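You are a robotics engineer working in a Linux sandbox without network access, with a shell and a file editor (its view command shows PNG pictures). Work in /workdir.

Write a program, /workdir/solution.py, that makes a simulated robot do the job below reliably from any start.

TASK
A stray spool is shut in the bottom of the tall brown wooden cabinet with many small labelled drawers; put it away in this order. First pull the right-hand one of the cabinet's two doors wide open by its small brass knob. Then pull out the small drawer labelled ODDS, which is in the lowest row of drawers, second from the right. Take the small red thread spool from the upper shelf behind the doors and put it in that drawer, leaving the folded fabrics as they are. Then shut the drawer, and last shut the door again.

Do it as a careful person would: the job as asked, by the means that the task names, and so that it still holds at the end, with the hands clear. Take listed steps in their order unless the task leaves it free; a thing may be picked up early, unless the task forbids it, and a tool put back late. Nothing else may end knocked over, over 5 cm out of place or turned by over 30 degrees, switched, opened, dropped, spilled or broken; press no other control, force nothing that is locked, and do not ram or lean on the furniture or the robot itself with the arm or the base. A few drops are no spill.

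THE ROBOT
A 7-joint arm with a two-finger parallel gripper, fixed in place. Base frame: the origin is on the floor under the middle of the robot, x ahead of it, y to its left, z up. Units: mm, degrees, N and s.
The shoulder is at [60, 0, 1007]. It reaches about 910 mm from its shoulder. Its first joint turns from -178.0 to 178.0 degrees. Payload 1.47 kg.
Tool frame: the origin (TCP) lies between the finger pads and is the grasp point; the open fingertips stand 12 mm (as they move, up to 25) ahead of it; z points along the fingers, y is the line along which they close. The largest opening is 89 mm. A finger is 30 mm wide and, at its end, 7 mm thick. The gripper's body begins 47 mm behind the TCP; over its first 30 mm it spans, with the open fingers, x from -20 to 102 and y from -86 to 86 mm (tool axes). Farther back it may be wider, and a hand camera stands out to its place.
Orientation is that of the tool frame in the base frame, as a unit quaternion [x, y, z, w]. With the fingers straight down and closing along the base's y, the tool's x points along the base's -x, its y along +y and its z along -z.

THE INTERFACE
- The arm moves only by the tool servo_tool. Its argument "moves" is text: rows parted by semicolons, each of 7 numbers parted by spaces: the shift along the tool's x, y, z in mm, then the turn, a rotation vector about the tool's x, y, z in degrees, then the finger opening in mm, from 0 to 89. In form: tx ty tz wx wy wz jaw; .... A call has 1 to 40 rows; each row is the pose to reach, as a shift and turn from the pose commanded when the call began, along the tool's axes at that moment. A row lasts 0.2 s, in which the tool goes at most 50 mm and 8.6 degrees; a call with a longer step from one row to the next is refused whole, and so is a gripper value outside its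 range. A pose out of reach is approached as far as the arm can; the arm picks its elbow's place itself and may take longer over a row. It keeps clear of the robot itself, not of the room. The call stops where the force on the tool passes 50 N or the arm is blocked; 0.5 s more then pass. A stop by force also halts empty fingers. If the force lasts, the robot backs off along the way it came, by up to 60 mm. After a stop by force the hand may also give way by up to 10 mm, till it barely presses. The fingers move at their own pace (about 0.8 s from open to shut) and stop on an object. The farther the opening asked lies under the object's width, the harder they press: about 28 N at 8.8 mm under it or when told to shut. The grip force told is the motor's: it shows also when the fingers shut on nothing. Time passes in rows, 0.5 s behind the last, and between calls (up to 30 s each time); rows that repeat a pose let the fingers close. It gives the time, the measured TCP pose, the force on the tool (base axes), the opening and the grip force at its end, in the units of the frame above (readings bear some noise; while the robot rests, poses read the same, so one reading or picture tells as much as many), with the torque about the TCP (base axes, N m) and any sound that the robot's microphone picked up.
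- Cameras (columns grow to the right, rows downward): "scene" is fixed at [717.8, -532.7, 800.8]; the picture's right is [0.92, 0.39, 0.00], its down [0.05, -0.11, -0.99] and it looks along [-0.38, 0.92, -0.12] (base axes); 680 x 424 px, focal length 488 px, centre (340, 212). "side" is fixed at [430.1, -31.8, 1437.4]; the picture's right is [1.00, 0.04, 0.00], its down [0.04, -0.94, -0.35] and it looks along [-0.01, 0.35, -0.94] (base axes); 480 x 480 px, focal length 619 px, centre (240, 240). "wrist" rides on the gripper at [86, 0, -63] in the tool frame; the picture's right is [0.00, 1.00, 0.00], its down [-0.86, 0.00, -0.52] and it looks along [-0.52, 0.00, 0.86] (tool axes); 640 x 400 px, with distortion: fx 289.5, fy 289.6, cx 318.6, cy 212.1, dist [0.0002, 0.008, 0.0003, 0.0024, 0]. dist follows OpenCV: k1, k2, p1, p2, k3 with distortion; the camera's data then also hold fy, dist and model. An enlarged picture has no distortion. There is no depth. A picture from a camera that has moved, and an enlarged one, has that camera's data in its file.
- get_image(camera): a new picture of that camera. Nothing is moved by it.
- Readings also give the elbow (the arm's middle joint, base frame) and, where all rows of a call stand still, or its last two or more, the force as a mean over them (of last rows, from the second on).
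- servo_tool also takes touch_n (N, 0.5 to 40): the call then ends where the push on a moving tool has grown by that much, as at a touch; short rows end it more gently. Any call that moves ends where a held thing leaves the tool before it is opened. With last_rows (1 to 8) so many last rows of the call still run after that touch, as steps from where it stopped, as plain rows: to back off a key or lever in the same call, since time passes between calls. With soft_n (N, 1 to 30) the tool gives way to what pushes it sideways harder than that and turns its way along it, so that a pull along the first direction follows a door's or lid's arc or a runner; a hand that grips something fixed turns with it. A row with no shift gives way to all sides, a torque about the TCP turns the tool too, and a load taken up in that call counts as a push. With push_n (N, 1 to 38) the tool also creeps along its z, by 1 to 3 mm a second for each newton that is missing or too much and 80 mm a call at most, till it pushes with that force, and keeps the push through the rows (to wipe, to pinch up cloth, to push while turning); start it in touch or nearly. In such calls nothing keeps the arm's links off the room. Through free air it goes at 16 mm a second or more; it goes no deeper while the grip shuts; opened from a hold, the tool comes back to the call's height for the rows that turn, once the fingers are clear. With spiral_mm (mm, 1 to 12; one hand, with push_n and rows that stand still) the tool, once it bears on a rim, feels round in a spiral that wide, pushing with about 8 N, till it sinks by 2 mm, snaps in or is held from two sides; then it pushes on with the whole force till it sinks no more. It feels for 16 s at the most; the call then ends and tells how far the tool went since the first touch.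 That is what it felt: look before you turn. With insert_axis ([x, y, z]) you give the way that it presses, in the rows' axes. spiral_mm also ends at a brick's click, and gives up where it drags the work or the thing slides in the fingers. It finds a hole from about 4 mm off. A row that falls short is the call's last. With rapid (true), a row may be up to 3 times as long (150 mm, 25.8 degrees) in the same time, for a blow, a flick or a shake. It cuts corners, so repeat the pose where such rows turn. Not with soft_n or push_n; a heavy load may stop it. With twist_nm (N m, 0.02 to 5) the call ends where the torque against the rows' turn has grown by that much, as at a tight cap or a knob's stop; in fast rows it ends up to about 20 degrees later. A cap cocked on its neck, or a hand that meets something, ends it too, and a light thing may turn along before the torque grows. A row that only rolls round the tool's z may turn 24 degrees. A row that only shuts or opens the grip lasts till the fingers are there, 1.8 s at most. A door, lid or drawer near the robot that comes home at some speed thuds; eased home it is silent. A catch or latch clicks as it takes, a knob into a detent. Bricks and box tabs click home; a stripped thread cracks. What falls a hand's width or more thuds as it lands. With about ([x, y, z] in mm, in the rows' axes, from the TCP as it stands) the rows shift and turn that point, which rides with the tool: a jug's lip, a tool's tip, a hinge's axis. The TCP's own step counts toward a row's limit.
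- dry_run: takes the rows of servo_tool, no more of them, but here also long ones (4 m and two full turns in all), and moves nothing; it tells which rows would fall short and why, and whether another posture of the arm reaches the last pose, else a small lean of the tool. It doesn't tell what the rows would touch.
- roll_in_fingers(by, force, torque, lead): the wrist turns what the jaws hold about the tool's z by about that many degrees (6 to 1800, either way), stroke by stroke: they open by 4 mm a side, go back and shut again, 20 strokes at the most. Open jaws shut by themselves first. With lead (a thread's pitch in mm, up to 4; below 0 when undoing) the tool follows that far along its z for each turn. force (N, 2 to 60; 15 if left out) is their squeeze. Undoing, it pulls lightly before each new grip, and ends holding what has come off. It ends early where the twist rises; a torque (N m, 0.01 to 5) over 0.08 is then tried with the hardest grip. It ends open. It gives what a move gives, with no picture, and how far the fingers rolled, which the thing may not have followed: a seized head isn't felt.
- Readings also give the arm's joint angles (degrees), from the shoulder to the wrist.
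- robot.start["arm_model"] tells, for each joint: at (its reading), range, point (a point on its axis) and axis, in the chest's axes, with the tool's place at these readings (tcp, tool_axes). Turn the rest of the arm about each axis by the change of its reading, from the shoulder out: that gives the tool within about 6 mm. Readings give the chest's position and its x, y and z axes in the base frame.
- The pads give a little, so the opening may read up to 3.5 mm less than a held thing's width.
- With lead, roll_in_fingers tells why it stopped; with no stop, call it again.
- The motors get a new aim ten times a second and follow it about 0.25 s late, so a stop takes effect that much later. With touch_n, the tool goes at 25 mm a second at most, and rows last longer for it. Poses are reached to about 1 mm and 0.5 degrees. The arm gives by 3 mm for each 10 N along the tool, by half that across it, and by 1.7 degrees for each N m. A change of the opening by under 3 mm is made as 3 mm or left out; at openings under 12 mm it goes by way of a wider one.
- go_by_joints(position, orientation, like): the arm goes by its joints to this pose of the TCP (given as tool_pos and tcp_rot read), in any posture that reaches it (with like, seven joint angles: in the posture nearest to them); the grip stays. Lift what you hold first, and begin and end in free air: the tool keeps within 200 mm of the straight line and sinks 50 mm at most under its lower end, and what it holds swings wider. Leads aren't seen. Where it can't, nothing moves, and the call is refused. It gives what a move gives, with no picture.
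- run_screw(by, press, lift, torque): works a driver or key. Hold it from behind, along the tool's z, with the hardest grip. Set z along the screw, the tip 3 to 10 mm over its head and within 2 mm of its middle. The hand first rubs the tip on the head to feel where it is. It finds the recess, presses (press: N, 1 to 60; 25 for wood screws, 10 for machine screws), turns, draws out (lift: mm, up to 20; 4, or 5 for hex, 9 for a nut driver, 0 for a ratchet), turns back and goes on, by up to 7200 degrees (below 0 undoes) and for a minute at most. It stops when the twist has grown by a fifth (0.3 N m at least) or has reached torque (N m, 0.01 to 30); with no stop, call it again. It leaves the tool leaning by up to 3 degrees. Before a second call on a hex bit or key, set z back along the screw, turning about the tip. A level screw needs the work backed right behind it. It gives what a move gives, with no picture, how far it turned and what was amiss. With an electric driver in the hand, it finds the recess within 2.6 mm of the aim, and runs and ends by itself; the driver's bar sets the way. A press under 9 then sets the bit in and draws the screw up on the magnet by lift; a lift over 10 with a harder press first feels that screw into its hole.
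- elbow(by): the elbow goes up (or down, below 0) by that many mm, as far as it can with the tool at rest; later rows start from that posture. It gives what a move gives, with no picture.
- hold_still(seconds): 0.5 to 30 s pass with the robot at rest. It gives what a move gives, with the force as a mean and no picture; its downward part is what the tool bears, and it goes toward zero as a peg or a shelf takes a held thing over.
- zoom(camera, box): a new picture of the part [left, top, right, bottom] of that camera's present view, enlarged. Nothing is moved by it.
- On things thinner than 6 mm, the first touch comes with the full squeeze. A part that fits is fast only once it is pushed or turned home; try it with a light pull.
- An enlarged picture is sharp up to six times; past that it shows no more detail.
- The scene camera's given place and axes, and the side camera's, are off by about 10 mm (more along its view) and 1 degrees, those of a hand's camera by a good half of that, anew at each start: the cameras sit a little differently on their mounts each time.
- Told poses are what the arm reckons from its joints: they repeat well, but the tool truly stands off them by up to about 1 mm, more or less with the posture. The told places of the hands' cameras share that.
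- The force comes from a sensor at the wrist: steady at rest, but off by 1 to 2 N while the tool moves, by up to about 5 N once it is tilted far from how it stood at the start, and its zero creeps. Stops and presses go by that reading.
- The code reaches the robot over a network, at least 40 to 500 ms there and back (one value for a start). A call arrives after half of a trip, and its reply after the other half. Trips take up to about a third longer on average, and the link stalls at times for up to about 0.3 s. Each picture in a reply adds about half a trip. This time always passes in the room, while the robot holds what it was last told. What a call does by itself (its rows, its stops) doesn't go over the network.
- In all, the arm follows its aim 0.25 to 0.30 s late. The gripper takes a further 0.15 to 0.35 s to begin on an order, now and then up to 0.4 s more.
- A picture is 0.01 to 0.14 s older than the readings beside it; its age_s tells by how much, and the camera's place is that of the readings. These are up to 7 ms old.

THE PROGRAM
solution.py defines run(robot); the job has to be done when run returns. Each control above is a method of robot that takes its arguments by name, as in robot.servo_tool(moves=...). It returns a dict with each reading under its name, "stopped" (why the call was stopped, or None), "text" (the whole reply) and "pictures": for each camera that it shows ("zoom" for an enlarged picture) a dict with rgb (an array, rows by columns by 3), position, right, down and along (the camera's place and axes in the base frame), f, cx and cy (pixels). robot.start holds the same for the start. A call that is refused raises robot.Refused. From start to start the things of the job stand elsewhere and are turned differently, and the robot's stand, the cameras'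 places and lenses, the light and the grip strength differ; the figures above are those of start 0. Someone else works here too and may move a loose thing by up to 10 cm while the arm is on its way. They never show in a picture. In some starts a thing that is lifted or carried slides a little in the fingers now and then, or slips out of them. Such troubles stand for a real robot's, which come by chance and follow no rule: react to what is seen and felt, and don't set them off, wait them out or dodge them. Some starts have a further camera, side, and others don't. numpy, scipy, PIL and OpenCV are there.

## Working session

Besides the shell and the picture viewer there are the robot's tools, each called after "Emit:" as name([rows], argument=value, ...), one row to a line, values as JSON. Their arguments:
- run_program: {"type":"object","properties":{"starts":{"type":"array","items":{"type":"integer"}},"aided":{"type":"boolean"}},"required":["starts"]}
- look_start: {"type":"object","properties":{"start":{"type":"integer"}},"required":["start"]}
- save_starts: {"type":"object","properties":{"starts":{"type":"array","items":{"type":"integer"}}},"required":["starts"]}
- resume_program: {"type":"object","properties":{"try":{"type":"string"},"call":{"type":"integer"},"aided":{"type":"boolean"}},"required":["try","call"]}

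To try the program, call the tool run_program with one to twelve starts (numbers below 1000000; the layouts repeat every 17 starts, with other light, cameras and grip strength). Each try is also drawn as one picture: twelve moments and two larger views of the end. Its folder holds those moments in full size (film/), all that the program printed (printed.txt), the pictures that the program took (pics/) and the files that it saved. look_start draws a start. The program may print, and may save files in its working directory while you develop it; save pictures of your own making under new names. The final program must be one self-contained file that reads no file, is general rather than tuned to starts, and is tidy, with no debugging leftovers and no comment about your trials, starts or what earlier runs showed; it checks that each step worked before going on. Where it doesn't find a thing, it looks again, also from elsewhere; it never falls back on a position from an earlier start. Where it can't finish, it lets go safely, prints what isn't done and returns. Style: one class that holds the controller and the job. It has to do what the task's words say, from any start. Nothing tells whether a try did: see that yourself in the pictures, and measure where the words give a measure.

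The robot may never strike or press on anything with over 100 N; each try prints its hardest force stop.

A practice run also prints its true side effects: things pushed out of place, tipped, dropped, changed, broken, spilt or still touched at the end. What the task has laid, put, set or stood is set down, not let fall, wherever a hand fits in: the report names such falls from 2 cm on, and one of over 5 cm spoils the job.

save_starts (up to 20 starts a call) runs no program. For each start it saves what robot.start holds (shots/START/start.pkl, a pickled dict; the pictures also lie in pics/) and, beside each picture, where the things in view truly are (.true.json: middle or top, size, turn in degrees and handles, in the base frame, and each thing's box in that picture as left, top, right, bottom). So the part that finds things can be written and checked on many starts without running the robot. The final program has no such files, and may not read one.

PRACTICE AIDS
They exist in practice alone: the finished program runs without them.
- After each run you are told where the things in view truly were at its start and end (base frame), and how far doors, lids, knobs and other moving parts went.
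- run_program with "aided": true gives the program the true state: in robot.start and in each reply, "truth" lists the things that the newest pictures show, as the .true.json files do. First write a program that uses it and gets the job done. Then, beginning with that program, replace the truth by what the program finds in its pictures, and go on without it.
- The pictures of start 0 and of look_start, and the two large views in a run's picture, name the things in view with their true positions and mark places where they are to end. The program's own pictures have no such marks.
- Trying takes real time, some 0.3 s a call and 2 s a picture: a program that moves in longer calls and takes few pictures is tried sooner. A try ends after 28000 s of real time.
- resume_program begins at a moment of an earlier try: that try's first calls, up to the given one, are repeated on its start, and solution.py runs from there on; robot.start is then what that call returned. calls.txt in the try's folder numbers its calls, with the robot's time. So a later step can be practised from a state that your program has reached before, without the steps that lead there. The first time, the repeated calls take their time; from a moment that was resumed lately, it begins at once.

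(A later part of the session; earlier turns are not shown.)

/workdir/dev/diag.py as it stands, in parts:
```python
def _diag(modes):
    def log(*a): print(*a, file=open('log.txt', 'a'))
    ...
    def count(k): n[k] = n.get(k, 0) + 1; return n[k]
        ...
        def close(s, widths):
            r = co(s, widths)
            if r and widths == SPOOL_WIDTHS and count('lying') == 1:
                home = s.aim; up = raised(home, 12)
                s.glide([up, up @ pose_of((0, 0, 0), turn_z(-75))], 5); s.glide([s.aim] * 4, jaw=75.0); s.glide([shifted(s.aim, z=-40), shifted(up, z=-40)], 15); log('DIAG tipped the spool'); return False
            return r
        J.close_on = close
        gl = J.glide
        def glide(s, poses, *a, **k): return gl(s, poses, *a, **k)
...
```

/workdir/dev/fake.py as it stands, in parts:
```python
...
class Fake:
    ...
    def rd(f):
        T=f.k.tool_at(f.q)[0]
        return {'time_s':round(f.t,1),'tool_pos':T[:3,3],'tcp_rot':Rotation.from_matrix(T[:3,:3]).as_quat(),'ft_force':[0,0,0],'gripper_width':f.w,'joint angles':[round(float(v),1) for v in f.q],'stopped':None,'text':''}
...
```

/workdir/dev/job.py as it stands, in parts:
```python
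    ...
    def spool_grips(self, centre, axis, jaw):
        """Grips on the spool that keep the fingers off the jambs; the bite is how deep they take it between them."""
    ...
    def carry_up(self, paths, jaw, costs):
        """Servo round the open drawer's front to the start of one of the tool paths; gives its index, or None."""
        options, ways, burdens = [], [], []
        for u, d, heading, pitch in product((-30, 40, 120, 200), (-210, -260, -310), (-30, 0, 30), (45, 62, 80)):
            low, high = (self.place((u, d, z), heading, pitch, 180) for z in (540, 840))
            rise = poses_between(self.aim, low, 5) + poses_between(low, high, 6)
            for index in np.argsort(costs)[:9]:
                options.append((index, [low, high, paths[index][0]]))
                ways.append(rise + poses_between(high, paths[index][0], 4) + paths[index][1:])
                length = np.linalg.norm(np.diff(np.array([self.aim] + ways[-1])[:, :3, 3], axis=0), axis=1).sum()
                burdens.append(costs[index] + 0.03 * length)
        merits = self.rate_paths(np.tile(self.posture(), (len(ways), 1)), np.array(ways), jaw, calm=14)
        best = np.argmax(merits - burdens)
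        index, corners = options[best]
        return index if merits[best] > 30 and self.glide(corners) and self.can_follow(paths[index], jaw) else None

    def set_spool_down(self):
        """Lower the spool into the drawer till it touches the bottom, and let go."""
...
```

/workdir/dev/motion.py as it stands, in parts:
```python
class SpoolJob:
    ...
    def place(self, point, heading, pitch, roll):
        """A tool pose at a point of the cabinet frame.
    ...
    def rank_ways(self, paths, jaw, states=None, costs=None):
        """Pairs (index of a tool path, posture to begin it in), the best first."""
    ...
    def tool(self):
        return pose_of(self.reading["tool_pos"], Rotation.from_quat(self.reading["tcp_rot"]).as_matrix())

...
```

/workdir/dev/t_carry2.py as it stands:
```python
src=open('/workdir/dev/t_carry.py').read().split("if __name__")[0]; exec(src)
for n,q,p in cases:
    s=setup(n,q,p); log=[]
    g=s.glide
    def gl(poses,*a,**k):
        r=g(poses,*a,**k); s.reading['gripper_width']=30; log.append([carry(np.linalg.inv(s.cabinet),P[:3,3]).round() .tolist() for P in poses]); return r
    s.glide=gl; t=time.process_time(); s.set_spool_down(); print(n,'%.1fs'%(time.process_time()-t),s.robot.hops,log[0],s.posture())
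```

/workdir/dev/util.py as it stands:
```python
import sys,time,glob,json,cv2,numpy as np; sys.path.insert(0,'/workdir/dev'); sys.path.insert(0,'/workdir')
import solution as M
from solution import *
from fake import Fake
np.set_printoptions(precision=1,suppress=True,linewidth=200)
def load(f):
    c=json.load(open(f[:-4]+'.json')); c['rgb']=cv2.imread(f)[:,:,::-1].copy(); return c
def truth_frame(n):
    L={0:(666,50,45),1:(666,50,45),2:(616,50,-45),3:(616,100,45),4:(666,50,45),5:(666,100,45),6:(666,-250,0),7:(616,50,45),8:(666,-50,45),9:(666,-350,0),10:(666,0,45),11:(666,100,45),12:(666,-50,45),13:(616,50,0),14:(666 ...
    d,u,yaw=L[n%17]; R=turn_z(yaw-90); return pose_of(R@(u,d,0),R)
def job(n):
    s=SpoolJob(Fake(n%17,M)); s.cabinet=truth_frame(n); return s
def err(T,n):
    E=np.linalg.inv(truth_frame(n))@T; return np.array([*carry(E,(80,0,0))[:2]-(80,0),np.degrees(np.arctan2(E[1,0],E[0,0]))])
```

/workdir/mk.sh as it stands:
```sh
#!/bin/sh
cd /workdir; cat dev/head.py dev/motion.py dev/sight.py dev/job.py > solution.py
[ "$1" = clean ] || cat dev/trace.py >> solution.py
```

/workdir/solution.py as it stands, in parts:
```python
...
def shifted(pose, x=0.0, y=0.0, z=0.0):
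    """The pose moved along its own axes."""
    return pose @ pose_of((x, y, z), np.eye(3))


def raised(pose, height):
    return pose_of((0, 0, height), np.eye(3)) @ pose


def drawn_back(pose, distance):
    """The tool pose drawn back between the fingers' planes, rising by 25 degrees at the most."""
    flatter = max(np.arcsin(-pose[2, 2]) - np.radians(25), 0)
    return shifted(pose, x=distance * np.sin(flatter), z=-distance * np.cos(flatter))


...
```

```bash
cd /workdir && awk '$1>245 && $1<268' runs/020_start9/log.txt | cut -c1-170; echo;  awk '$1>212 && $1<244' runs/020_start3/log.txt | cut -c1-170; echo; awk '$1>176 && $1<193' runs/020_start3/log.txt | cut -c1-170; grep -n "get_image" runs/020_start9/calls.txt | awk '$2>250 && $2<265'; ls runs/020_start9/pics | grep png | tr '\n' ' '
```

```text
 245.8 glide pos [120.8 -77.2 862.8] h0 p62 F [-0.1 -0.3  0. ] w 41.6 q [-12, 59, 74, 95, 92, -68, 84] gap 41  
 245.8 set_spool_down -> None
 250.6 glide pos [  89.9 -109.3  879.4] h-30 p75 F [ 0.  -0.2 -0.1] w 50.4 q [15, 54, 43, 64, 130, -73, 88] gap 41  
 250.6 begin 0 pos [  89.9 -109.3  879.4] h-30 p75 F [ 0.  -0.2 -0.1] w 50.4 q [15, 54, 43, 64, 130, -73, 88] gap 41   fk 0.3
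 250.6 spool_in_drawer -> True
 258.5 begin 1 pos [ 119.7 -210.6  777.1] h0 p45 F [-0.3 -0.3  0.2] w 50.4 q [3, 48, 52, 141, 59, -72, 150] gap 74   fk 0.6
 258.5 knob_state drawer 120.96 score 0.101 (believed 138.0)
 263.3 begin 0 pos [ 120.2 -224.5  859.7] h-0 p72 F [-0.4 -0.4  0.2] w 50.4 q [-15, 38, 73, 118, 115, -57, 93] gap 126   fk 0.9
 263.3 knob_state drawer 125.64 score 0.108 (believed 138.0)
 263.3 search_knob -> None

 212.7 glide pos [122.8 -21.4 452.3] h-5 p50 F [-0.4  0.1 -0.5] w 30.4 q [6, 96, 18, 87, -12, -36, 151] gap 22  
 212.7 take_spool -> True
 212.7 carry_up -> None
 230.2 begin 1 pos [120.7 -76.4 853.2] h-0 p62 F [ 0.1 -0.1 -0.4] w 30.0 q [-12, 12, 38, 137, 20, 8, 139] gap 40   fk 1.0
 232.9 glide pos [119.7 -75.7 783. ] h0 p62 F [-0.4  0.1 -0.2] w 30.0 q [-7, 24, 33, 137, 17, -4, 138] gap 32  
 238.3 glide pos [119.3 -75.6 752.8] h0 p62 F [ 0.1 -0.1  0.3] w 30.0 q [-6, 30, 31, 136, 17, -9, 136] gap 11 stopped in row 24: the force on the tool changed by as much 
 240.4 glide pos [119.2 -75.8 752.6] h0 p62 F [-0.1 -0.1 -0.4] w 41.5 q [-6, 30, 31, 136, 17, -9, 136] gap 7  
 243.2 glide pos [119.3 -76.7 852.5] h-0 p62 F [-0.1  0.1 -0.4] w 41.5 q [-9, 12, 35, 137, 22, 8, 137] gap 41  
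 243.2 set_spool_down -> None

 176.3 glide pos [111.   35.6 425.1] h-5 p50 F [0.1 1.2 2. ] w 30.0 q [12, 106, 24, 66, -7, -26, 145] gap 21  
 181.0 glide pos [110.5  35.4 436.7] h-5 p50 F [ 0.1  0.  -0.7] w 30.0 q [25, 102, -4, 65, -25, -30, 119] gap 1  
 183.5 glide pos [110.5  35.4 436.8] h-5 p50 F [-0.1  0.1 -0.3] w 75.1 q [25, 102, -4, 65, -25, -30, 119] gap 1  
 188.2 glide pos [108.2   9.6 467.2] h-6 p50 F [-0.1 -0.1 -0.2] w 75.6 q [10, 94, 19, 85, -6, -33, 150] gap -6  
 190.5 glide pos [108.3   9.6 467.3] h-5 p50 F [ 0.  -0.1 -0.2] w 50.4 q [10, 94, 19, 85, -7, -33, 150] gap -4  
 192.0 glide pos [104.3 -33.  455.4] h-5 p50 F [-0.   0.1 -0.3] w 50.4 q [6, 95, 19, 92, -10, -40, 148] gap 29  
 192.0 take_spool -> False
181:181 250.7 s get_image
188:188 258.6 s get_image
193:193 263.4 s get_image
000_scene.png 000_side.png 000_wrist.png 001_scene.png 002_side.png 003_wrist.png 029_wrist.png 041_wrist.png 056_wrist.png 066_wrist.png 085_wrist.png 097_wrist.png 105_wrist.png 112_wrist.png 125_wrist.png 140_wrist.png 148_wrist.png 154_wrist.png 157_wrist.png 165_wrist.png 173_wrist.png 177_wrist.png 191_wrist.png 196_wrist.png 214_wrist.png 221_wrist.png 227_wrist.png 232_wrist.png 240_wrist.png 246_wrist.png 253_wrist.png 263_wrist.png 277_wrist.png 288_wrist.png 295_wrist.png 302_wrist.png 314_wrist.png 320_wrist.png 328_wrist.png 337_wrist.png 345_wrist.png 356_wrist.png 360_wrist.png 
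```

```bash
cd /workdir && awk '($1>219 && $1<246) || $1=="carry"' runs/020_start9/log.txt | cut -c1-190; grep "knob_state drawer" runs/020_start9/log.txt; echo; for d in runs/019_start*; do grep -B3 "set_spool_down" $d/log.txt | head -1 | sed 's/ q \[.*\] gap/ gap/' | cut -c1-110 | tr '\n' ' '; grep "knob_state drawer" $d/log.txt | sed -n '2,3p' | awk '{printf "%s ", $4}'; echo; done
```

```text
 219.2 glide pos [160.9  22.4 442.7] h15 p50 F [ 0.  -0.2  0.1] w 50.0 q [8, 105, 25, 59, 22, -27, 134] gap 22  
 222.1 glide pos [154.8  49.  429.9] h15 p50 F [ 0.1 -0.1  0.1] w 50.0 q [18, 114, 13, 36, 33, -14, 138] gap 31  
 223.9 glide pos [154.5  49.  429.9] h15 p50 F [ 0.  -0.2  0.1] w 30.1 q [18, 114, 13, 36, 33, -14, 138] gap 32  
 225.4 glide pos [155.8  44.1 439.4] h15 p50 F [ 0.  -0.1 -0.3] w 30.1 q [14, 109, 20, 46, 30, -19, 134] gap 22  
 228.0 glide pos [171.8 -16.3 461.2] h15 p50 F [ 0.  -0.1 -0.2] w 30.1 q [-1, 100, 30, 78, 17, -38, 132] gap 19  
 228.0 take_spool -> True
   carry via [[120.0, -210.0, 540.0], [120.0, -210.0, 840.0], [120.0, -78.0, 863.0]] predicted [-12.  59.  73.  96.  92. -68.  85.] gap 13
 234.4 glide pos [119.1 -78.8 862.4] h-1 p62 F [ 0.  -0.3 -0.1] w 29.7 q [-12, 59, 74, 96, 91, -68, 85] gap 43  
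 234.4 carry_up -> 1
 236.3 glide pos [119.5 -79.2 791.8] h-1 p62 F [ 0.  -0.2  0.1] w 29.7 q [-10, 63, 67, 100, 84, -63, 93] gap 37  
 241.1 glide pos [119.1 -78.8 766.1] h-1 p62 F [-0.1 -0.   0.8] w 29.7 q [-9, 66, 65, 100, 80, -62, 96] gap 19 stopped in row 21: the force on the tool changed by as much  
 243.2 glide pos [119.4 -78.5 766.2] h-0 p62 F [-0.2 -0.2  0.1] w 41.3 q [-9, 66, 65, 100, 81, -62, 95] gap 16  
 245.8 glide pos [120.8 -77.2 862.8] h0 p62 F [-0.1 -0.3  0. ] w 41.6 q [-12, 59, 74, 95, 92, -68, 84] gap 41  
 245.8 set_spool_down -> None
 141.3 knob_state drawer 0.0 score 0.098 (believed 0.0)
 152.1 knob_state drawer 60.12 score 0.100 (believed 82.1)
 157.2 knob_state drawer 63.72 score 0.097 (believed 82.1)
 160.1 knob_state drawer 61.919999999999995 score 0.092 (believed 63.7)
 170.5 knob_state drawer 137.88 score 0.087 (believed 138.0)
 258.5 knob_state drawer 120.96 score 0.101 (believed 138.0)
 263.3 knob_state drawer 125.64 score 0.108 (believed 138.0)
 268.4 knob_state drawer 125.28 score 0.097 (believed 125.6)
 279.5 knob_state drawer 61.559999999999995 score 0.102 (believed 82.1)
 285.7 knob_state drawer 66.96 score 0.104 (believed 82.1)
 292.1 knob_state drawer 63.0 score 0.101 (believed 67.0)
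 308.9 knob_state drawer 0.0 score 0.098 (believed 0.0)
 381.9 knob_state drawer 0.0 score 0.099 (believed 0.0)
 394.5 knob_state drawer 135.0 score 0.101 (believed 138.0)
 411.7 knob_state drawer 135.0 score 0.101 (believed 138.0)
 430.5 knob_state drawer 0.0 score 0.098 (believed 0.0)
 434.3 knob_state drawer 0.0 score 0.081 (believed 0.0)

 140.1 glide pos [120.2 -77.2 758. ] h-0 p62 F [-0.3  0.3  1.9] w 30.0 gap 15 stopped in row 23: the force on  134.28 134.28 
 134.0 glide pos [120.5 -76.6 757.2] h1 p62 F [-0.4  0.4  1.8] w 30.7 gap 14 stopped in row 23: the force on t 137.88 136.44 
 125.9 glide pos [119.7 -75.6 756.5] h0 p62 F [-0.3  1.3 -0.3] w 29.7 gap 13 stopped in row 24: the force on t 136.44 137.88 
 132.1 glide pos [121.2 -76.7 757.8] h0 p62 F [ 0.3 -0.7  1.2] w 30.8 gap 14 stopped in row 23: the force on t 137.88 137.88 
 211.0 glide pos [118.8 -75.9 754.2] h-1 p62 F [-0.6  0.1  0.6] w 30.4 gap 11 stopped in row 23: the force on  137.88 137.88 
 155.2 glide pos [120.4 -77.  756.7] h0 p62 F [0.1 0.  1.8] w 29.6 gap 14 stopped in row 22: the force on the  137.88 137.88 
 134.7 glide pos [119.3 -78.1 763.4] h-1 p62 F [ 0.1 -0.2  1.3] w 29.6 gap 19 stopped in row 19: the force on  137.88 137.88 
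 167.5 glide pos [119.7 -78.1 758.1] h1 p62 F [-0.1  0.1  0.6] w 30.5 gap 14 stopped in row 23: the force on t 137.88 137.88 
 139.9 glide pos [120.7 -78.4 757.5] h0 p62 F [0.1 0.9 0.9] w 30.8 gap 13 stopped in row 22: the force on the  137.16 137.88 
 138.1 glide pos [120.9 -75.9 753.6] h1 p62 F [-0.1 -0.3  0.7] w 30.8 gap 11 stopped in row 23: the force on t 137.88 137.88 
 135.9 glide pos [120.4 -77.6 757.6] h0 p62 F [ 0.2 -0.2  1.3] w 29.9 gap 14 stopped in row 23: the force on t 137.88 137.88 
 141.4 glide pos [119.2 -75.7 754.3] h0 p62 F [-0.1  0.1  0.6] w 29.7 gap 11 stopped in row 22: the force on t 137.88 137.88 
```

```bash
cd /workdir && awk '($1>168 && $1<219)' runs/020_start9/log.txt | grep -E "glide|begin" | cut -c1-150; ls runs/020_start9/film
```

```text
 169.1 glide pos [ 120.6 -167.7  741.3] h1 p60 F [0.1 0.  0. ] w 50.4 q [-9, 59, 62, 125, 70, -63, 122] gap 22  
 170.5 glide pos [ 120.7 -195.5  789. ] h1 p60 F [ 0.2  0.  -0.2] w 50.4 q [-13, 54, 70, 130, 77, -65, 121] gap 62  
 179.6 begin 0 pos [ 134.4 -125.1  565.7] h0 p45 F [ 0.2 -0.3 -0.1] w 50.4 q [4, 87, 37, 107, 31, -70, 144] gap 26   fk 0.5
 184.7 begin 338 pos [149.7 -35.4 460.6] h15 p50 F [0.1 0.  0.2] w 50.4 q [14, 94, 13, 82, 14, -38, 159] gap 24   fk 0.5
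 187.5 glide pos [139.7   7.1 443.3] h15 p50 F [ 0.3 -0.2  0.1] w 50.4 q [15, 102, 14, 64, 18, -28, 154] gap 17  
 190.4 glide pos [133.   33.5 430.3] h15 p50 F [ 0.2 -0.1  0.1] w 50.4 q [21, 111, 8, 45, 25, -18, 154] gap 29  
 192.2 glide pos [133.   33.6 430.5] h15 p50 F [ 0.1 -0.1  0.7] w 30.1 q [21, 110, 8, 45, 25, -18, 154] gap 28  
 196.6 glide pos [132.7  33.2 442.3] h15 p50 F [-0.   0.1  0.1] w 29.7 q [24, 106, -11, 55, -2, -20, 123] gap -14  
 199.1 glide pos [132.6  33.1 441.8] h15 p50 F [0.1 0.  0.1] w 74.9 q [24, 106, -11, 55, -1, -20, 123] gap -14  
 203.5 glide pos [139.7   8.9 472.6] h15 p50 F [ 0.  -0.2  0.1] w 74.9 q [13, 96, 15, 72, 19, -30, 151] gap -13  
 205.8 glide pos [139.7   8.9 472.7] h16 p50 F [ 0.  -0.4  0. ] w 50.0 q [13, 96, 15, 72, 19, -30, 151] gap -13  
 207.4 glide pos [150.1 -33.9 461.7] h15 p50 F [ 0.  -0.1 -0.2] w 50.0 q [10, 96, 18, 81, 15, -39, 151] gap 23  
 209.8 begin 0 pos [ 134.9 -123.9  564.9] h0 p45 F [ 0.1  0.  -0.1] w 50.0 q [12, 82, 28, 109, 34, -66, 155] gap 26   fk 0.4
 217.3 begin 338 pos [171.7 -16.2 461.2] h15 p50 F [ 0.  -0.3  0.1] w 50.0 q [0, 99, 28, 78, 16, -37, 135] gap 19   fk 1.0
00_0s.png
01_17s.png
02_39s.png
03_65s.png
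04_88s.png
05_111s.png
06_149s.png
07_188s.png
08_234s.png
09_291s.png
10_361s.png
11_434s.png
```

```bash
cd /workdir; ./mk.sh clean; cat > dev/t_carry3.py <<'EOF'
exec(open('/workdir/dev/util.py').read())
from multiprocessing import Pool
SP={0:(114,59),1:(146,61),2:(112,47),3:(111,43),4:(135,42),5:(147,40),6:(128,43),7:(129,42),8:(130,74),9:(130,40),10:(115,61),11:(129,43),12:(129,42),13:(112,62),14:(142,61),15:(147,55),16:(124,41)}
def one(a):
    n,seed=a; s=job(n); s.random=np.random.default_rng(seed); s.state={'door':96.,'drawer':138.}; rg=np.random.default_rng(seed+n)
    c=np.r_[np.add(SP[n],rg.normal(0,1.5,2)),402.]
    w=s.rank_ways([[s.place((135,-125,565),0,45,180)]],50.); s.robot.q=w[rg.integers(min(len(w),20))][1]; s.reading=s.robot.rd()
    G=s.spool_grips(c,np.array([0,0,1.]),50.); w=s.rank_ways([g['path'] for g in G],50.,costs=[g['cost'] for g in G])
    if not w: return '%d none'%n
    g=G[w[0][0]]; s.robot.q=w[0][1]; s.reading=s.robot.rd(); s.aim=s.tool(); s.holding={'pitch':g['pitch'],'hold':g['hold'],'half':22.}
    rp=s.rate_paths; M_=[]
    def r(*a,**k):
        m=rp(*a,**k)
        if 'calm' in k: M_.append(m); raise StopIteration
        return m
    s.rate_paths=r
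    try: s.set_spool_down()
    except StopIteration: pass
    return '%d h%d p%d b%.0f q%s best %.0f'%(n,g['heading'],g['pitch'],g['bite'],w[0][1].round().astype(int).tolist(),M_[0].max())
if __name__=='__main__':
    with Pool(2) as P: print('\n'.join(P.map(one,[(n,k) for n in range(17) for k in (1,2)])))
EOF
OMP_NUM_THREADS=1 python dev/t_carry3.py
```

```text
0 h-15 p50 b18 q[50, 97, -18, 79, -1, -33, -152] best 41
0 h-15 p50 b18 q[50, 97, -17, 80, 0, -33, -153] best 40
1 h-15 p50 b12 q[47, 97, -21, 79, -7, -34, -145] best 50
1 h-15 p50 b12 q[46, 97, -20, 80, -7, -35, -148] best 48
2 h-5 p50 b18 q[-99, 100, 34, 91, -2, -34, 119] best 49
2 h-5 p50 b18 q[-99, 101, 36, 90, 0, -34, 116] best 49
3 h-5 p50 b18 q[-4, 99, 32, 93, -2, -38, 125] best 49
3 h-15 p50 b18 q[41, 94, -14, 92, -4, -45, -159] best 41
4 h5 p37 b19 q[60, 98, -35, 82, 168, 53, 44] best 38
4 h5 p37 b16 q[57, 95, -32, 82, 166, 52, 41] best 49
5 h-5 p50 b18 q[-2, 102, 36, 79, 5, -28, 117] best 48
5 h-5 p50 b18 q[-3, 102, 37, 79, 6, -28, 115] best 48
6 h15 p50 b22 q[-8, 97, 21, 86, 1, -39, 146] best 40
6 h5 p50 b22 q[1, 97, 19, 84, 16, -43, 151] best 40
7 h5 p50 b18 q[3, 95, 20, 93, -20, -35, 146] best 48
7 h5 p50 b22 q[4, 95, 18, 91, -22, -35, 149] best 39
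8 h25 p50 b13 q[3, 102, 40, 77, 0, -11, 100] best 37
8 h-5 p50 b12 q[53, 96, -15, 80, -4, -35, -156] best 18
9 h5 p50 b18 q[38, 96, -12, 80, 22, -31, -165] best 38
9 h-5 p50 b18 q[56, 101, -33, 80, 18, -18, -126] best 49
10 h-15 p50 b18 q[59, 97, -21, 80, 5, -31, -147] best 44
10 h-5 p50 b12 q[45, 95, -11, 82, -7, -37, -162] best 18
11 h-5 p50 b18 q[0, 102, 35, 80, 5, -30, 119] best 49
11 h-5 p50 b18 q[-2, 102, 37, 81, 6, -30, 116] best 49
12 h-15 p50 b22 q[63, 96, -17, 86, 13, -35, -153] best 23
12 h-5 p50 b22 q[56, 96, -17, 85, -4, -39, -153] best 24
13 h-15 p44 b17 q[-5, 98, -11, 89, 1, -52, -165] best 36
13 h-15 p44 b21 q[-5, 98, -10, 88, 1, -51, -166] best 30
14 h-15 p50 b12 q[48, 97, -21, 80, -6, -34, -146] best 50
14 h-15 p50 b12 q[51, 98, -26, 79, -9, -34, -138] best 52
15 h-15 p50 b18 q[63, 97, -23, 83, 7, -32, -144] best 41
15 h-15 p50 b18 q[62, 97, -21, 83, 7, -32, -147] best 38
16 h-15 p50 b18 q[51, 97, -21, 83, -3, -37, -146] best 48
16 h-15 p50 b18 q[48, 95, -16, 84, 0, -37, -155] best 39
```

```bash
cd /workdir && python - <<'EOF'
def sub(f,a,b):
    t=open(f).read(); assert t.count(a)==1,(f,a,t.count(a)); open(f,'w').write(t.replace(a,b))
sub('dev/job.py','''        for u, d, heading, pitch in product((-30, 40, 120, 200), (-210, -260, -310), (-30, 0, 30), (45, 62, 80)):
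            low, high = (self.place((u, d, z), heading, pitch, 180) for z in (540, 840))
''','''        for u, d, *angles in product((-30, 40, 120, 200), (-210, -260), (-30, 0, 30), (45, 62, 80), (180, 150, 210)):
            low, high = (self.place((u, d, z), *angles) for z in (540, 840))
''')
sub('dev/job.py','np.argsort(costs)[:9]','np.argsort(costs, kind="stable")[:6]')
EOF
./mk.sh clean; OMP_NUM_THREADS=1 python dev/t_carry3.py | awk '{printf "%s:%s ", $1, $NF}'; echo; OMP_NUM_THREADS=1 python dev/t_carry2.py | cut -c1-12 | tr '\n' ' '
```

```text
0:49 0:49 1:53 1:53 2:49 2:49 3:49 3:48 4:38 4:45 5:49 5:49 6:40 6:40 7:49 7:40 8:38 8:39 9:39 9:49 10:46 10:39 11:49 11:49 12:30 12:31 13:43 13:34 14:53 14:53 15:41 15:39 16:49 16:49 
1 1.2s 0 [[2 11 1.4s 0 [[ 3 1.4s 0 [[4 5 1.4s 0 [[1 7 1.4s 0 [[1 10 1.4s 0 [[ 12 1.3s 0 [[ 14 1.4s 0 [[ 15 1.4s 0 [[ 16 1.3s 0 [[ 4 1.3s 0 [[1 8 1.1s 0 [[1 10 1.3s 0 [[ 16 1.3s 0 [[ 
```

```bash
cd /workdir && sed -i 's/merits\[best\] > 30/merits[best] > 25/' dev/job.py && python - <<'EOF'
t=open('/workdir/dev/diag.py').read()
a=t.index("                home = s.aim"); b=t.index("            return r\n        J.close_on")
t=t[:a]+"""                s.glide([s.aim] * 4, jaw=60.0); up = raised(s.aim, 17); s.glide([up], 5)
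                side = shifted(up, y=45); s.glide([side], 22); s.glide([raised(side, 15), raised(drawn_back(up, 50), 15)], 15); log('DIAG tipped the spool'); return False
"""+t[b:]
open('/workdir/dev/diag.py','w').write(t)
EOF
./mk.sh && cat dev/diag.py >> solution.py && echo "_diag(['lying'])" >> solution.py
```

```text
(no output)
```

Emit:
run_program(starts=[13,16,7])

```text
start 13: the program ran to its end; ended at 296 s after 179 calls; force stops 0; side effects: none; picture: runs/021_start13/film.png
truly, at the start (base frame, mm): button cabinet right door middle [624.0, -200.0, 381.0], turned to 0.0 degrees (shut 0.0, open 100.0); odds drawer middle [694.0, -170.0, 728.0], slid to 0.0 (shut 0.0, open 144.0); white large button drawer middle [694.0, 190.0, 898.0], slid to 0.0 (shut 0.0, open 144.0); bobbins drawer middle [694.0, 190.0, 813.0], slid to 0.0 (shut 0.0, open 144.0); grey large button drawer middle [694.0, 70.0, 898.0], slid to 0.0 (shut 0.0, open 144.0); blanks drawer middle [694.0, 70.0, 813.0], slid to 0.0 (shut 0.0, open 144.0); blue large button drawer middle [694.0, 190.0, 983.0], slid to 0.0 (shut 0.0, open 144.0); floss drawer middle [694.0, 190.0, 728.0], slid to 0.0 (shut 0.0, open 144.0); purple large button drawer middle [694.0, 70.0, 983.0], slid to 0.0 (shut 0.0, open 144.0); spools drawer middle [694.0, 70.0, 728.0], slid to 0.0 (shut 0.0, open 144.0); pink large button drawer middle [694.0, 190.0, 1068.0], slid to 0.0 (shut 0.0, open 144.0); black large button drawer middle [694.0, -50.0, 898.0], slid to 0.0 (shut 0.0, open 144.0); chalk drawer middle [694.0, -50.0, 813.0], slid to 0.0 (shut 0.0, open 144.0); orange large button drawer middle [694.0, 70.0, 1068.0], slid to 0.0 (shut 0.0, open 144.0); brown large button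 drawer middle [694.0, -50.0, 983.0], slid to 0.0 (shut 0.0, open 144.0); spares drawer middle [694.0, -50.0, 728.0], slid to 0.0 (shut 0.0, open 144.0)
truly, at the end (base frame, mm): button cabinet right door middle [624.0, -200.0, 381.0], turned to -0.0 degrees (shut 0.0, open 100.0); odds drawer middle [694.0, -170.0, 728.0], slid to -0.0 (shut 0.0, open 144.0); chalk drawer middle [694.0, -50.0, 813.0], slid to 0.0 (shut 0.0, open 144.0); black large button drawer middle [694.0, -50.0, 898.0], slid to 0.0 (shut 0.0, open 144.0); tapes drawer middle [694.0, -170.0, 813.0], slid to 0.0 (shut 0.0, open 144.0); thimbles drawer middle [694.0, -170.0, 898.0], slid to 0.0 (shut 0.0, open 144.0); spares drawer middle [694.0, -50.0, 728.0], slid to 0.0 (shut 0.0, open 144.0); brown large button drawer middle [694.0, -50.0, 983.0], slid to 0.0 (shut 0.0, open 144.0); blanks drawer middle [694.0, 70.0, 813.0], slid to 0.0 (shut 0.0, open 144.0); grey large button drawer middle [694.0, 70.0, 898.0], slid to 0.0 (shut 0.0, open 144.0); beige large button drawer middle [694.0, -170.0, 983.0], slid to 0.0 (shut 0.0, open 144.0); spools drawer middle [694.0, 70.0, 728.0], slid to 0.0 (shut 0.0, open 144.0); purple large button drawer middle [694.0, 70.0, 983.0], slid to 0.0 (shut 0.0, open 144.0); yellow large button drawer middle [694.0, -50.0, 1068.0], slid to 0.0 (shut 0.0, open 144.0); tabs drawer middle [694.0, -290.0, 813.0], slid to 0.0 (shut 0.0, open 144.0); snaps drawer middle [694.0, -290.0, 898.0], slid to 0.0 (shut 0.0, open 144.0)
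truly, parts that move: button cabinet right door turns from 0 (shut) to 100 (open) degrees: 0 at the start, 0 to 95.6 on the way, -0 at the end; odds drawer slides from 0 (shut) to 144 (open) mm: 0 at the start, 0 to 138.3 on the way, -0 at the end; white large button drawer slides from 0 (shut) to 144 (open) mm: 0 at the start, 0 to 0 on the way, 0 at the end; bobbins drawer slides from 0 (shut) to 144 (open) mm: 0 at the start, 0 to 0 on the way, 0 at the end; grey large button drawer slides from 0 (shut) to 144 (open) mm: 0 at the start, 0 to 0 on the way, 0 at the end; blanks drawer slides from 0 (shut) to 144 (open) mm: 0 at the start, 0 to 0 on the way, 0 at the end; blue large button drawer slides from 0 (shut) to 144 (open) mm: 0 at the start, 0 to 0 on the way, 0 at the end; floss drawer slides from 0 (shut) to 144 (open) mm: 0 at the start, 0 to 0 on the way, 0 at the end
The spool is in the drawer ODDS; the drawer and the door are shut.

start 16: the program ran to its end; ended at 253 s after 166 calls; force stops 0; side effects: none; picture: runs/021_start16/film.png
truly, at the start (base frame, mm): button cabinet right door middle [618.0, 335.0, 381.0], turned to 0.0 degrees (shut 0.0, open 100.0); odds drawer middle [646.0, 406.0, 728.0], slid to 0.0 (shut 0.0, open 144.0); white large button drawer middle [392.0, 661.0, 898.0], slid to 0.0 (shut 0.0, open 144.0); bobbins drawer middle [392.0, 661.0, 813.0], slid to 0.0 (shut 0.0, open 144.0); grey large button drawer middle [476.0, 576.0, 898.0], slid to 0.0 (shut 0.0, open 144.0); blue large button drawer middle [392.0, 661.0, 983.0], slid to 0.0 (shut 0.0, open 144.0); blanks drawer middle [476.0, 576.0, 813.0], slid to 0.0 (shut 0.0, open 144.0); purple large button drawer middle [476.0, 576.0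, 983.0], slid to 0.0 (shut 0.0, open 144.0)
truly, at the end (base frame, mm): button cabinet right door middle [618.0, 335.0, 381.0], turned to 0.0 degrees (shut 0.0, open 100.0); odds drawer middle [646.0, 406.0, 728.0], slid to 0.0 (shut 0.0, open 144.0); chalk drawer middle [561.0, 491.0, 813.0], slid to 0.0 (shut 0.0, open 144.0); black large button drawer middle [561.0, 491.0, 898.0], slid to 0.0 (shut 0.0, open 144.0); tapes drawer middle [646.0, 406.0, 813.0], slid to 0.0 (shut 0.0, open 144.0); thimbles drawer middle [646.0, 406.0, 898.0], slid to 0.0 (shut 0.0, open 144.0); spares drawer middle [561.0, 491.0, 728.0], slid to 0.0 (shut 0.0, open 144.0); brown large button drawer middle [561.0, 491.0, 983.0], slid to 0.0 (shut 0.0, open 144.0); blanks drawer middle [476.0, 576.0, 813.0], slid to 0.0 (shut 0.0, open 144.0); grey large button drawer middle [476.0, 576.0, 898.0], slid to 0.0 (shut 0.0, open 144.0); beige large button drawer middle [646.0, 406.0, 983.0], slid to 0.0 (shut 0.0, open 144.0); spools drawer middle [476.0, 576.0, 728.0], slid to 0.0 (shut 0.0, open 144.0); purple large button drawer middle [476.0, 576.0, 983.0], slid to 0.0 (shut 0.0, open 144.0); yellow large button drawer middle [561.0, 491.0, 1068.0], slid to 0.0 (shut 0.0, open 144.0); tabs drawer middle [731.0, 321.0, 813.0], slid to 0.0 (shut 0.0, open 144.0); snaps drawer middle [731.0, 321.0, 898.0], slid to 0.0 (shut 0.0, open 144.0)
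truly, parts that move: button cabinet right door turns from 0 (shut) to 100 (open) degrees: 0 at the start, 0 to 96.2 on the way, 0 at the end; odds drawer slides from 0 (shut) to 144 (open) mm: 0 at the start, 0 to 137.8 on the way, 0 at the end; white large button drawer slides from 0 (shut) to 144 (open) mm: 0 at the start, 0 to 0 on the way, 0 at the end; bobbins drawer slides from 0 (shut) to 144 (open) mm: 0 at the start, 0 to 0 on the way, 0 at the end; grey large button drawer slides from 0 (shut) to 144 (open) mm: 0 at the start, 0 to 0 on the way, 0 at the end; blue large button drawer slides from 0 (shut) to 144 (open) mm: 0 at the start, 0 to 0 on the way, 0 at the end; blanks drawer slides from 0 (shut) to 144 (open) mm: 0 at the start, 0 to 0 on the way, 0 at the end; purple large button drawer slides from 0 (shut) to 144 (open) mm: 0 at the start, 0 to 0 on the way, 0 at the end
The spool is in the drawer ODDS; the drawer and the door are shut.

start 7: the program ran to its end; ended at 317 s after 196 calls; force stops 0; side effects: none; picture: runs/021_start7/film.png
truly, at the start (base frame, mm): button cabinet right door middle [583.0, 300.0, 381.0], turned to 0.0 degrees (shut 0.0, open 100.0); odds drawer middle [611.0, 371.0, 728.0], slid to 0.0 (shut 0.0, open 144.0); cream large button drawer middle [696.0, 286.0, 983.0], slid to 0.0 (shut 0.0, open 144.0); snaps drawer middle [696.0, 286.0, 898.0], slid to 0.0 (shut 0.0, open 144.0); teal large button drawer middle [696.0, 286.0, 1068.0], slid to 0.0 (shut 0.0, open 144.0); tabs drawer middle [696.0, 286.0, 813.0], slid to 0.0 (shut 0.0, open 144.0); beige large button drawer middle [611.0, 371.0, 983.0], slid to 0.0 (shut 0.0, open 144.0); thimbles drawer middle [611.0, 371.0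, 898.0], slid to 0.0 (shut 0.0, open 144.0); red large button drawer middle [696.0, 286.0, 1153.0], slid to 0.0 (shut 0.0, open 144.0); green large button drawer middle [611.0, 371.0, 1068.0], slid to 0.0 (shut 0.0, open 144.0); tapes drawer middle [611.0, 371.0, 813.0], slid to 0.0 (shut 0.0, open 144.0)
truly, at the end (base frame, mm): button cabinet right door middle [583.0, 300.0, 381.0], turned to 0.0 degrees (shut 0.0, open 100.0); odds drawer middle [611.0, 371.0, 728.0], slid to -0.0 (shut 0.0, open 144.0); chalk drawer middle [526.0, 456.0, 813.0], slid to 0.0 (shut 0.0, open 144.0); black large button drawer middle [526.0, 456.0, 898.0], slid to 0.0 (shut 0.0, open 144.0); tapes drawer middle [611.0, 371.0, 813.0], slid to 0.0 (shut 0.0, open 144.0); thimbles drawer middle [611.0, 371.0, 898.0], slid to 0.0 (shut 0.0, open 144.0); spares drawer middle [526.0, 456.0, 728.0], slid to 0.0 (shut 0.0, open 144.0); brown large button drawer middle [526.0, 456.0, 983.0], slid to 0.0 (shut 0.0, open 144.0); blanks drawer middle [441.0, 541.0, 813.0], slid to 0.0 (shut 0.0, open 144.0); grey large button drawer middle [441.0, 541.0, 898.0], slid to 0.0 (shut 0.0, open 144.0); beige large button drawer middle [611.0, 371.0, 983.0], slid to 0.0 (shut 0.0, open 144.0); spools drawer middle [441.0, 541.0, 728.0], slid to 0.0 (shut 0.0, open 144.0); purple large button drawer middle [441.0, 541.0, 983.0], slid to 0.0 (shut 0.0, open 144.0); yellow large button drawer middle [526.0, 456.0, 1068.0], slid to 0.0 (shut 0.0, open 144.0); tabs drawer middle [696.0, 286.0, 813.0], slid to 0.0 (shut 0.0, open 144.0); snaps drawer middle [696.0, 286.0, 898.0], slid to 0.0 (shut 0.0, open 144.0)
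truly, parts that move: button cabinet right door turns from 0 (shut) to 100 (open) degrees: 0 at the start, 0 to 95.8 on the way, 0 at the end; odds drawer slides from 0 (shut) to 144 (open) mm: 0 at the start, 0 to 143.9 on the way, -0 at the end; cream large button drawer slides from 0 (shut) to 144 (open) mm: 0 at the start, 0 to 0 on the way, 0 at the end; snaps drawer slides from 0 (shut) to 144 (open) mm: 0 at the start, 0 to 0 on the way, 0 at the end; teal large button drawer slides from 0 (shut) to 144 (open) mm: 0 at the start, 0 to 0 on the way, 0 at the end; tabs drawer slides from 0 (shut) to 144 (open) mm: 0 at the start, 0 to 0 on the way, 0 at the end; beige large button drawer slides from 0 (shut) to 144 (open) mm: 0 at the start, 0 to 0 on the way, 0 at the end; thimbles drawer slides from 0 (shut) to 144 (open) mm: 0 at the start, 0 to 0 on the way, 0 at the end
The spool is in the drawer ODDS; the drawer and the door are shut.
```

```bash
cd /workdir && ls && grep -E "DIAG|find_spool|take_spool|carry_up|search_knob|gap -" runs/021_start*/log.txt | head -80
```

```text
an.py
dev
m_scene.png
m_side.png
m_wrist.png
mk.sh
mont.py
pics
rs.py
runs
shots
solution.py
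start0
summ.py
t.py
tc.py
v.png
runs/021_start13/log.txt: 112.7 find_spool [113.  61. 402.] [0. 0. 1.] score 0.89
runs/021_start13/log.txt: 131.7 find_spool [112.6  59.2 402. ] [0. 0. 1.] score 0.98
runs/021_start13/log.txt: 131.7 find_spool [113.   60.4 402. ] [0. 0. 1.] score 0.93
runs/021_start13/log.txt: 145.5 glide pos [ 67.2  60.6 439.9] h-15 p44 F [0.3 0.3 0. ] w 59.5 q [-20, 107, 22, 65, 10, -40, 149] gap -3  
runs/021_start13/log.txt:DIAG tipped the spool
runs/021_start13/log.txt: 151.8 take_spool -> False
runs/021_start13/log.txt: 157.4 find_spool [ 85.4  69.2 402. ] [0. 0. 1.] score 0.87
runs/021_start13/log.txt: 165.3 find_spool [ 86.6  64.  402. ] [0. 0. 1.] score 0.90
runs/021_start13/log.txt: 165.3 find_spool [ 85.   68.2 402. ] [0. 0. 1.] score 0.85
runs/021_start13/log.txt: 176.8 take_spool -> True
runs/021_start13/log.txt: 184.2 carry_up -> 1
runs/021_start13/log.txt: 233.8 glide pos [ 120.  -112.4  736.4] h-0 p35 F [ 0.1 -0.2  0.5] w 20.0 q [-63, 29, 32, 140, 148, 35, -6] gap -16  
runs/021_start13/log.txt: 236.0 glide pos [119.6 -51.8 736.2] h-0 p35 F [-0.7 -0.6  0.5] w 20.0 q [-57, 35, 32, 128, 153, 29, -8] gap -16  
runs/021_start13/log.txt: 266.5 glide pos [ 288.8 -259.1  564.5] h80 p60 F [ 0.9  3.1 -0.1] w 23.5 q [-35, 64, -24, 97, 54, 59, 6] gap -32  
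runs/021_start13/log.txt: 268.7 glide pos [ 220.5 -247.   564.6] h65 p60 F [1.7 3.  0. ] w 23.5 q [-31, 57, -20, 113, 69, 49, 8] gap -31  
runs/021_start13/log.txt: 271.0 glide pos [ 157.7 -218.1  564.6] h49 p60 F [ 1.9  2.7 -0.2] w 23.5 q [-27, 53, -12, 122, 88, 40, 10] gap -31  
runs/021_start13/log.txt: 273.2 glide pos [ 104.8 -172.9  564.4] h34 p60 F [2.6 1.5 0.2] w 23.5 q [-22, 51, -5, 124, 110, 31, 12] gap -32  
runs/021_start13/log.txt: 275.5 glide pos [  65.2 -115.1  564.4] h19 p60 F [ 0.9 -0.8  0.3] w 23.5 q [-15, 53, -2, 118, 132, 24, 15] gap -31  
runs/021_start13/log.txt: 277.8 glide pos [ 42.  -48.  564.5] h4 p60 F [-1.6 -0.8  3. ] w 23.5 q [-7, 58, -2, 105, 150, 14, 21] gap -33  
runs/021_start16/log.txt: 103.5 find_spool [123.6  41.4 402. ] [0. 0. 1.] score 0.92
runs/021_start16/log.txt: 108.9 find_spool [124.  41. 402.] [0. 0. 1.] score 0.91
runs/021_start16/log.txt: 108.9 find_spool [124.  41. 402.] [0. 0. 1.] score 0.91
runs/021_start16/log.txt: 121.0 glide pos [ 79.2  34.7 441.4] h-5 p50 F [ 1.4 -0.1  1. ] w 59.5 q [27, 106, 26, 57, 17, -24, 132] gap -4  
runs/021_start16/log.txt: 123.0 glide pos [118.8 -14.1 477.6] h-5 p50 F [-0.2  0.2  0.2] w 59.5 q [11, 96, 30, 83, 9, -33, 130] gap -1  
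runs/021_start16/log.txt:DIAG tipped the spool
runs/021_start16/log.txt: 125.0 glide pos [118.8 -14.1 477.5] h-5 p50 F [-0.2  0.4  0.1] w 49.5 q [11, 96, 30, 83, 9, -33, 130] gap -1  
runs/021_start16/log.txt: 126.5 take_spool -> False
runs/021_start16/log.txt: 131.6 find_spool [ 97.4  49.4 402. ] [0. 0. 1.] score 0.87
runs/021_start16/log.txt: 138.2 find_spool [ 97.  49. 402.] [0. 0. 1.] score 0.90
runs/021_start16/log.txt: 138.2 find_spool [ 97.   49.2 402. ] [0. 0. 1.] score 0.88
runs/021_start16/log.txt: 148.1 take_spool -> True
runs/021_start16/log.txt: 155.4 carry_up -> 1
runs/021_start16/log.txt: 195.9 glide pos [ 120.5 -110.7  738.5] h-0 p45 F [ 3.4 -0.4  0.3] w 20.0 q [19, 29, 10, 125, 154, 19, 9] gap -15  
runs/021_start16/log.txt: 197.9 glide pos [120.6 -50.  738.6] h-0 p45 F [ 3.3 -0.7  0.2] w 20.0 q [22, 37, 11, 111, 153, 12, 11] gap -14  
runs/021_start16/log.txt: 224.3 glide pos [ 287.9 -260.   564.4] h81 p60 F [ 0.4 -1.3  0.3] w 23.5 q [22, 67, -28, 95, 62, 62, 10] gap -33  
runs/021_start16/log.txt: 227.1 glide pos [ 219.5 -247.8  564.5] h65 p60 F [0.4 2.1 2.7] w 23.5 q [26, 59, -22, 110, 76, 51, 14] gap -32  
runs/021_start16/log.txt: 229.2 glide pos [ 157.5 -218.6  564.4] h49 p60 F [2.5 2.1 2. ] w 23.5 q [32, 55, -16, 118, 94, 41, 18] gap -31  
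runs/021_start16/log.txt: 231.2 glide pos [ 105.2 -173.6  564. ] h34 p60 F [3.6 1.3 2.2] w 23.5 q [36, 54, -9, 117, 112, 31, 23] gap -31  
runs/021_start16/log.txt: 233.3 glide pos [  66.4 -116.6  563.9] h18 p60 F [2.9 0.9 1.3] w 23.5 q [43, 57, -6, 108, 130, 22, 30] gap -30  
runs/021_start16/log.txt: 235.3 glide pos [ 43.7 -49.9 563.9] h3 p60 F [ 3.  -0.1  1.2] w 23.5 q [48, 64, -5, 92, 140, 8, 40] gap -30  
runs/021_start7/log.txt:  96.3 find_spool [129.4  43.  402. ] [0. 0. 1.] score 0.89
runs/021_start7/log.txt: 115.6 find_spool [130.   42.6 402. ] [0. 0. 1.] score 0.90
runs/021_start7/log.txt: 115.6 find_spool [129.4  43.  402. ] [0. 0. 1.] score 0.88
runs/021_start7/log.txt: 128.0 take_spool -> False
runs/021_start7/log.txt: 133.4 find_spool [172.   61.6 402. ] [0. 0. 1.] score 0.86
runs/021_start7/log.txt: 164.2 find_spool [173.4  60.6 402. ] [0. 0. 1.] score 0.87
runs/021_start7/log.txt: 164.2 find_spool [172.6  61.2 402. ] [0. 0. 1.] score 0.84
runs/021_start7/log.txt: 177.1 glide pos [127.2  55.4 440.8] h-5 p50 F [ 0.6 -0.5  0.6] w 60.4 q [19, 103, 20, 67, -1, -26, 149] gap -9  
runs/021_start7/log.txt: 179.2 glide pos [155.4   2.3 466.6] h-4 p51 F [ 0.1 -0.6  0.1] w 60.4 q [10, 93, 18, 87, -8, -33, 152] gap -7 stopped in row 7: the arm was blocked (hand on something out 
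runs/021_start7/log.txt:DIAG tipped the spool
runs/021_start7/log.txt: 181.4 glide pos [154.1   2.4 466.6] h-4 p51 F [ 0.1 -0.6  0.2] w 50.5 q [10, 93, 18, 87, -8, -33, 151] gap -6  
runs/021_start7/log.txt: 182.8 take_spool -> False
runs/021_start7/log.txt: 186.8 find_spool [143.   64.6 402. ] [0. 0. 1.] score 0.89
runs/021_start7/log.txt: 193.0 find_spool [143.   63.6 402. ] [0. 0. 1.] score 0.91
runs/021_start7/log.txt: 193.0 find_spool [143.   64.6 402. ] [0. 0. 1.] score 0.90
runs/021_start7/log.txt: 203.7 take_spool -> True
runs/021_start7/log.txt: 210.9 carry_up -> 0
runs/021_start7/log.txt: 255.3 glide pos [ 119.2 -110.2  738.4] h0 p45 F [ 1.3 -0.7  0.2] w 19.8 q [18, 23, 9, 136, 152, 24, 10] gap -14  
runs/021_start7/log.txt: 257.5 glide pos [119.3 -49.5 738.1] h0 p45 F [ 0.8 -0.7  0.5] w 19.8 q [21, 30, 9, 123, 153, 18, 11] gap -14  
runs/021_start7/log.txt: 290.5 glide pos [ 289.4 -260.7  563.7] h80 p60 F [ 1.1 -0.1  0.1] w 23.6 q [19, 64, -27, 102, 61, 59, 4] gap -32  
runs/021_start7/log.txt: 292.7 glide pos [ 220.3 -248.8  563.8] h65 p60 F [-0.  -3.   0.9] w 23.6 q [24, 57, -23, 117, 77, 50, 7] gap -31  
runs/021_start7/log.txt: 294.9 glide pos [ 156.4 -219.1  563.7] h49 p60 F [-0.2 -3.5  0.2] w 23.6 q [27, 53, -15, 124, 96, 41, 10] gap -32  
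runs/021_start7/log.txt: 297.1 glide pos [ 103.  -172.9  563.8] h34 p60 F [-2.3 -3.3  0.2] w 23.6 q [33, 52, -9, 124, 117, 34, 14] gap -32  
runs/021_start7/log.txt: 299.2 glide pos [  64.  -114.4  563.7] h19 p60 F [-2.7 -3.4  0.5] w 23.6 q [40, 54, -5, 117, 136, 24, 19] gap -32  
runs/021_start7/log.txt: 301.4 glide pos [ 41.5 -47.4 563.9] h4 p60 F [-3.7 -1.1  0.1] w 23.6 q [47, 59, -5, 102, 152, 13, 26] gap -33  
```

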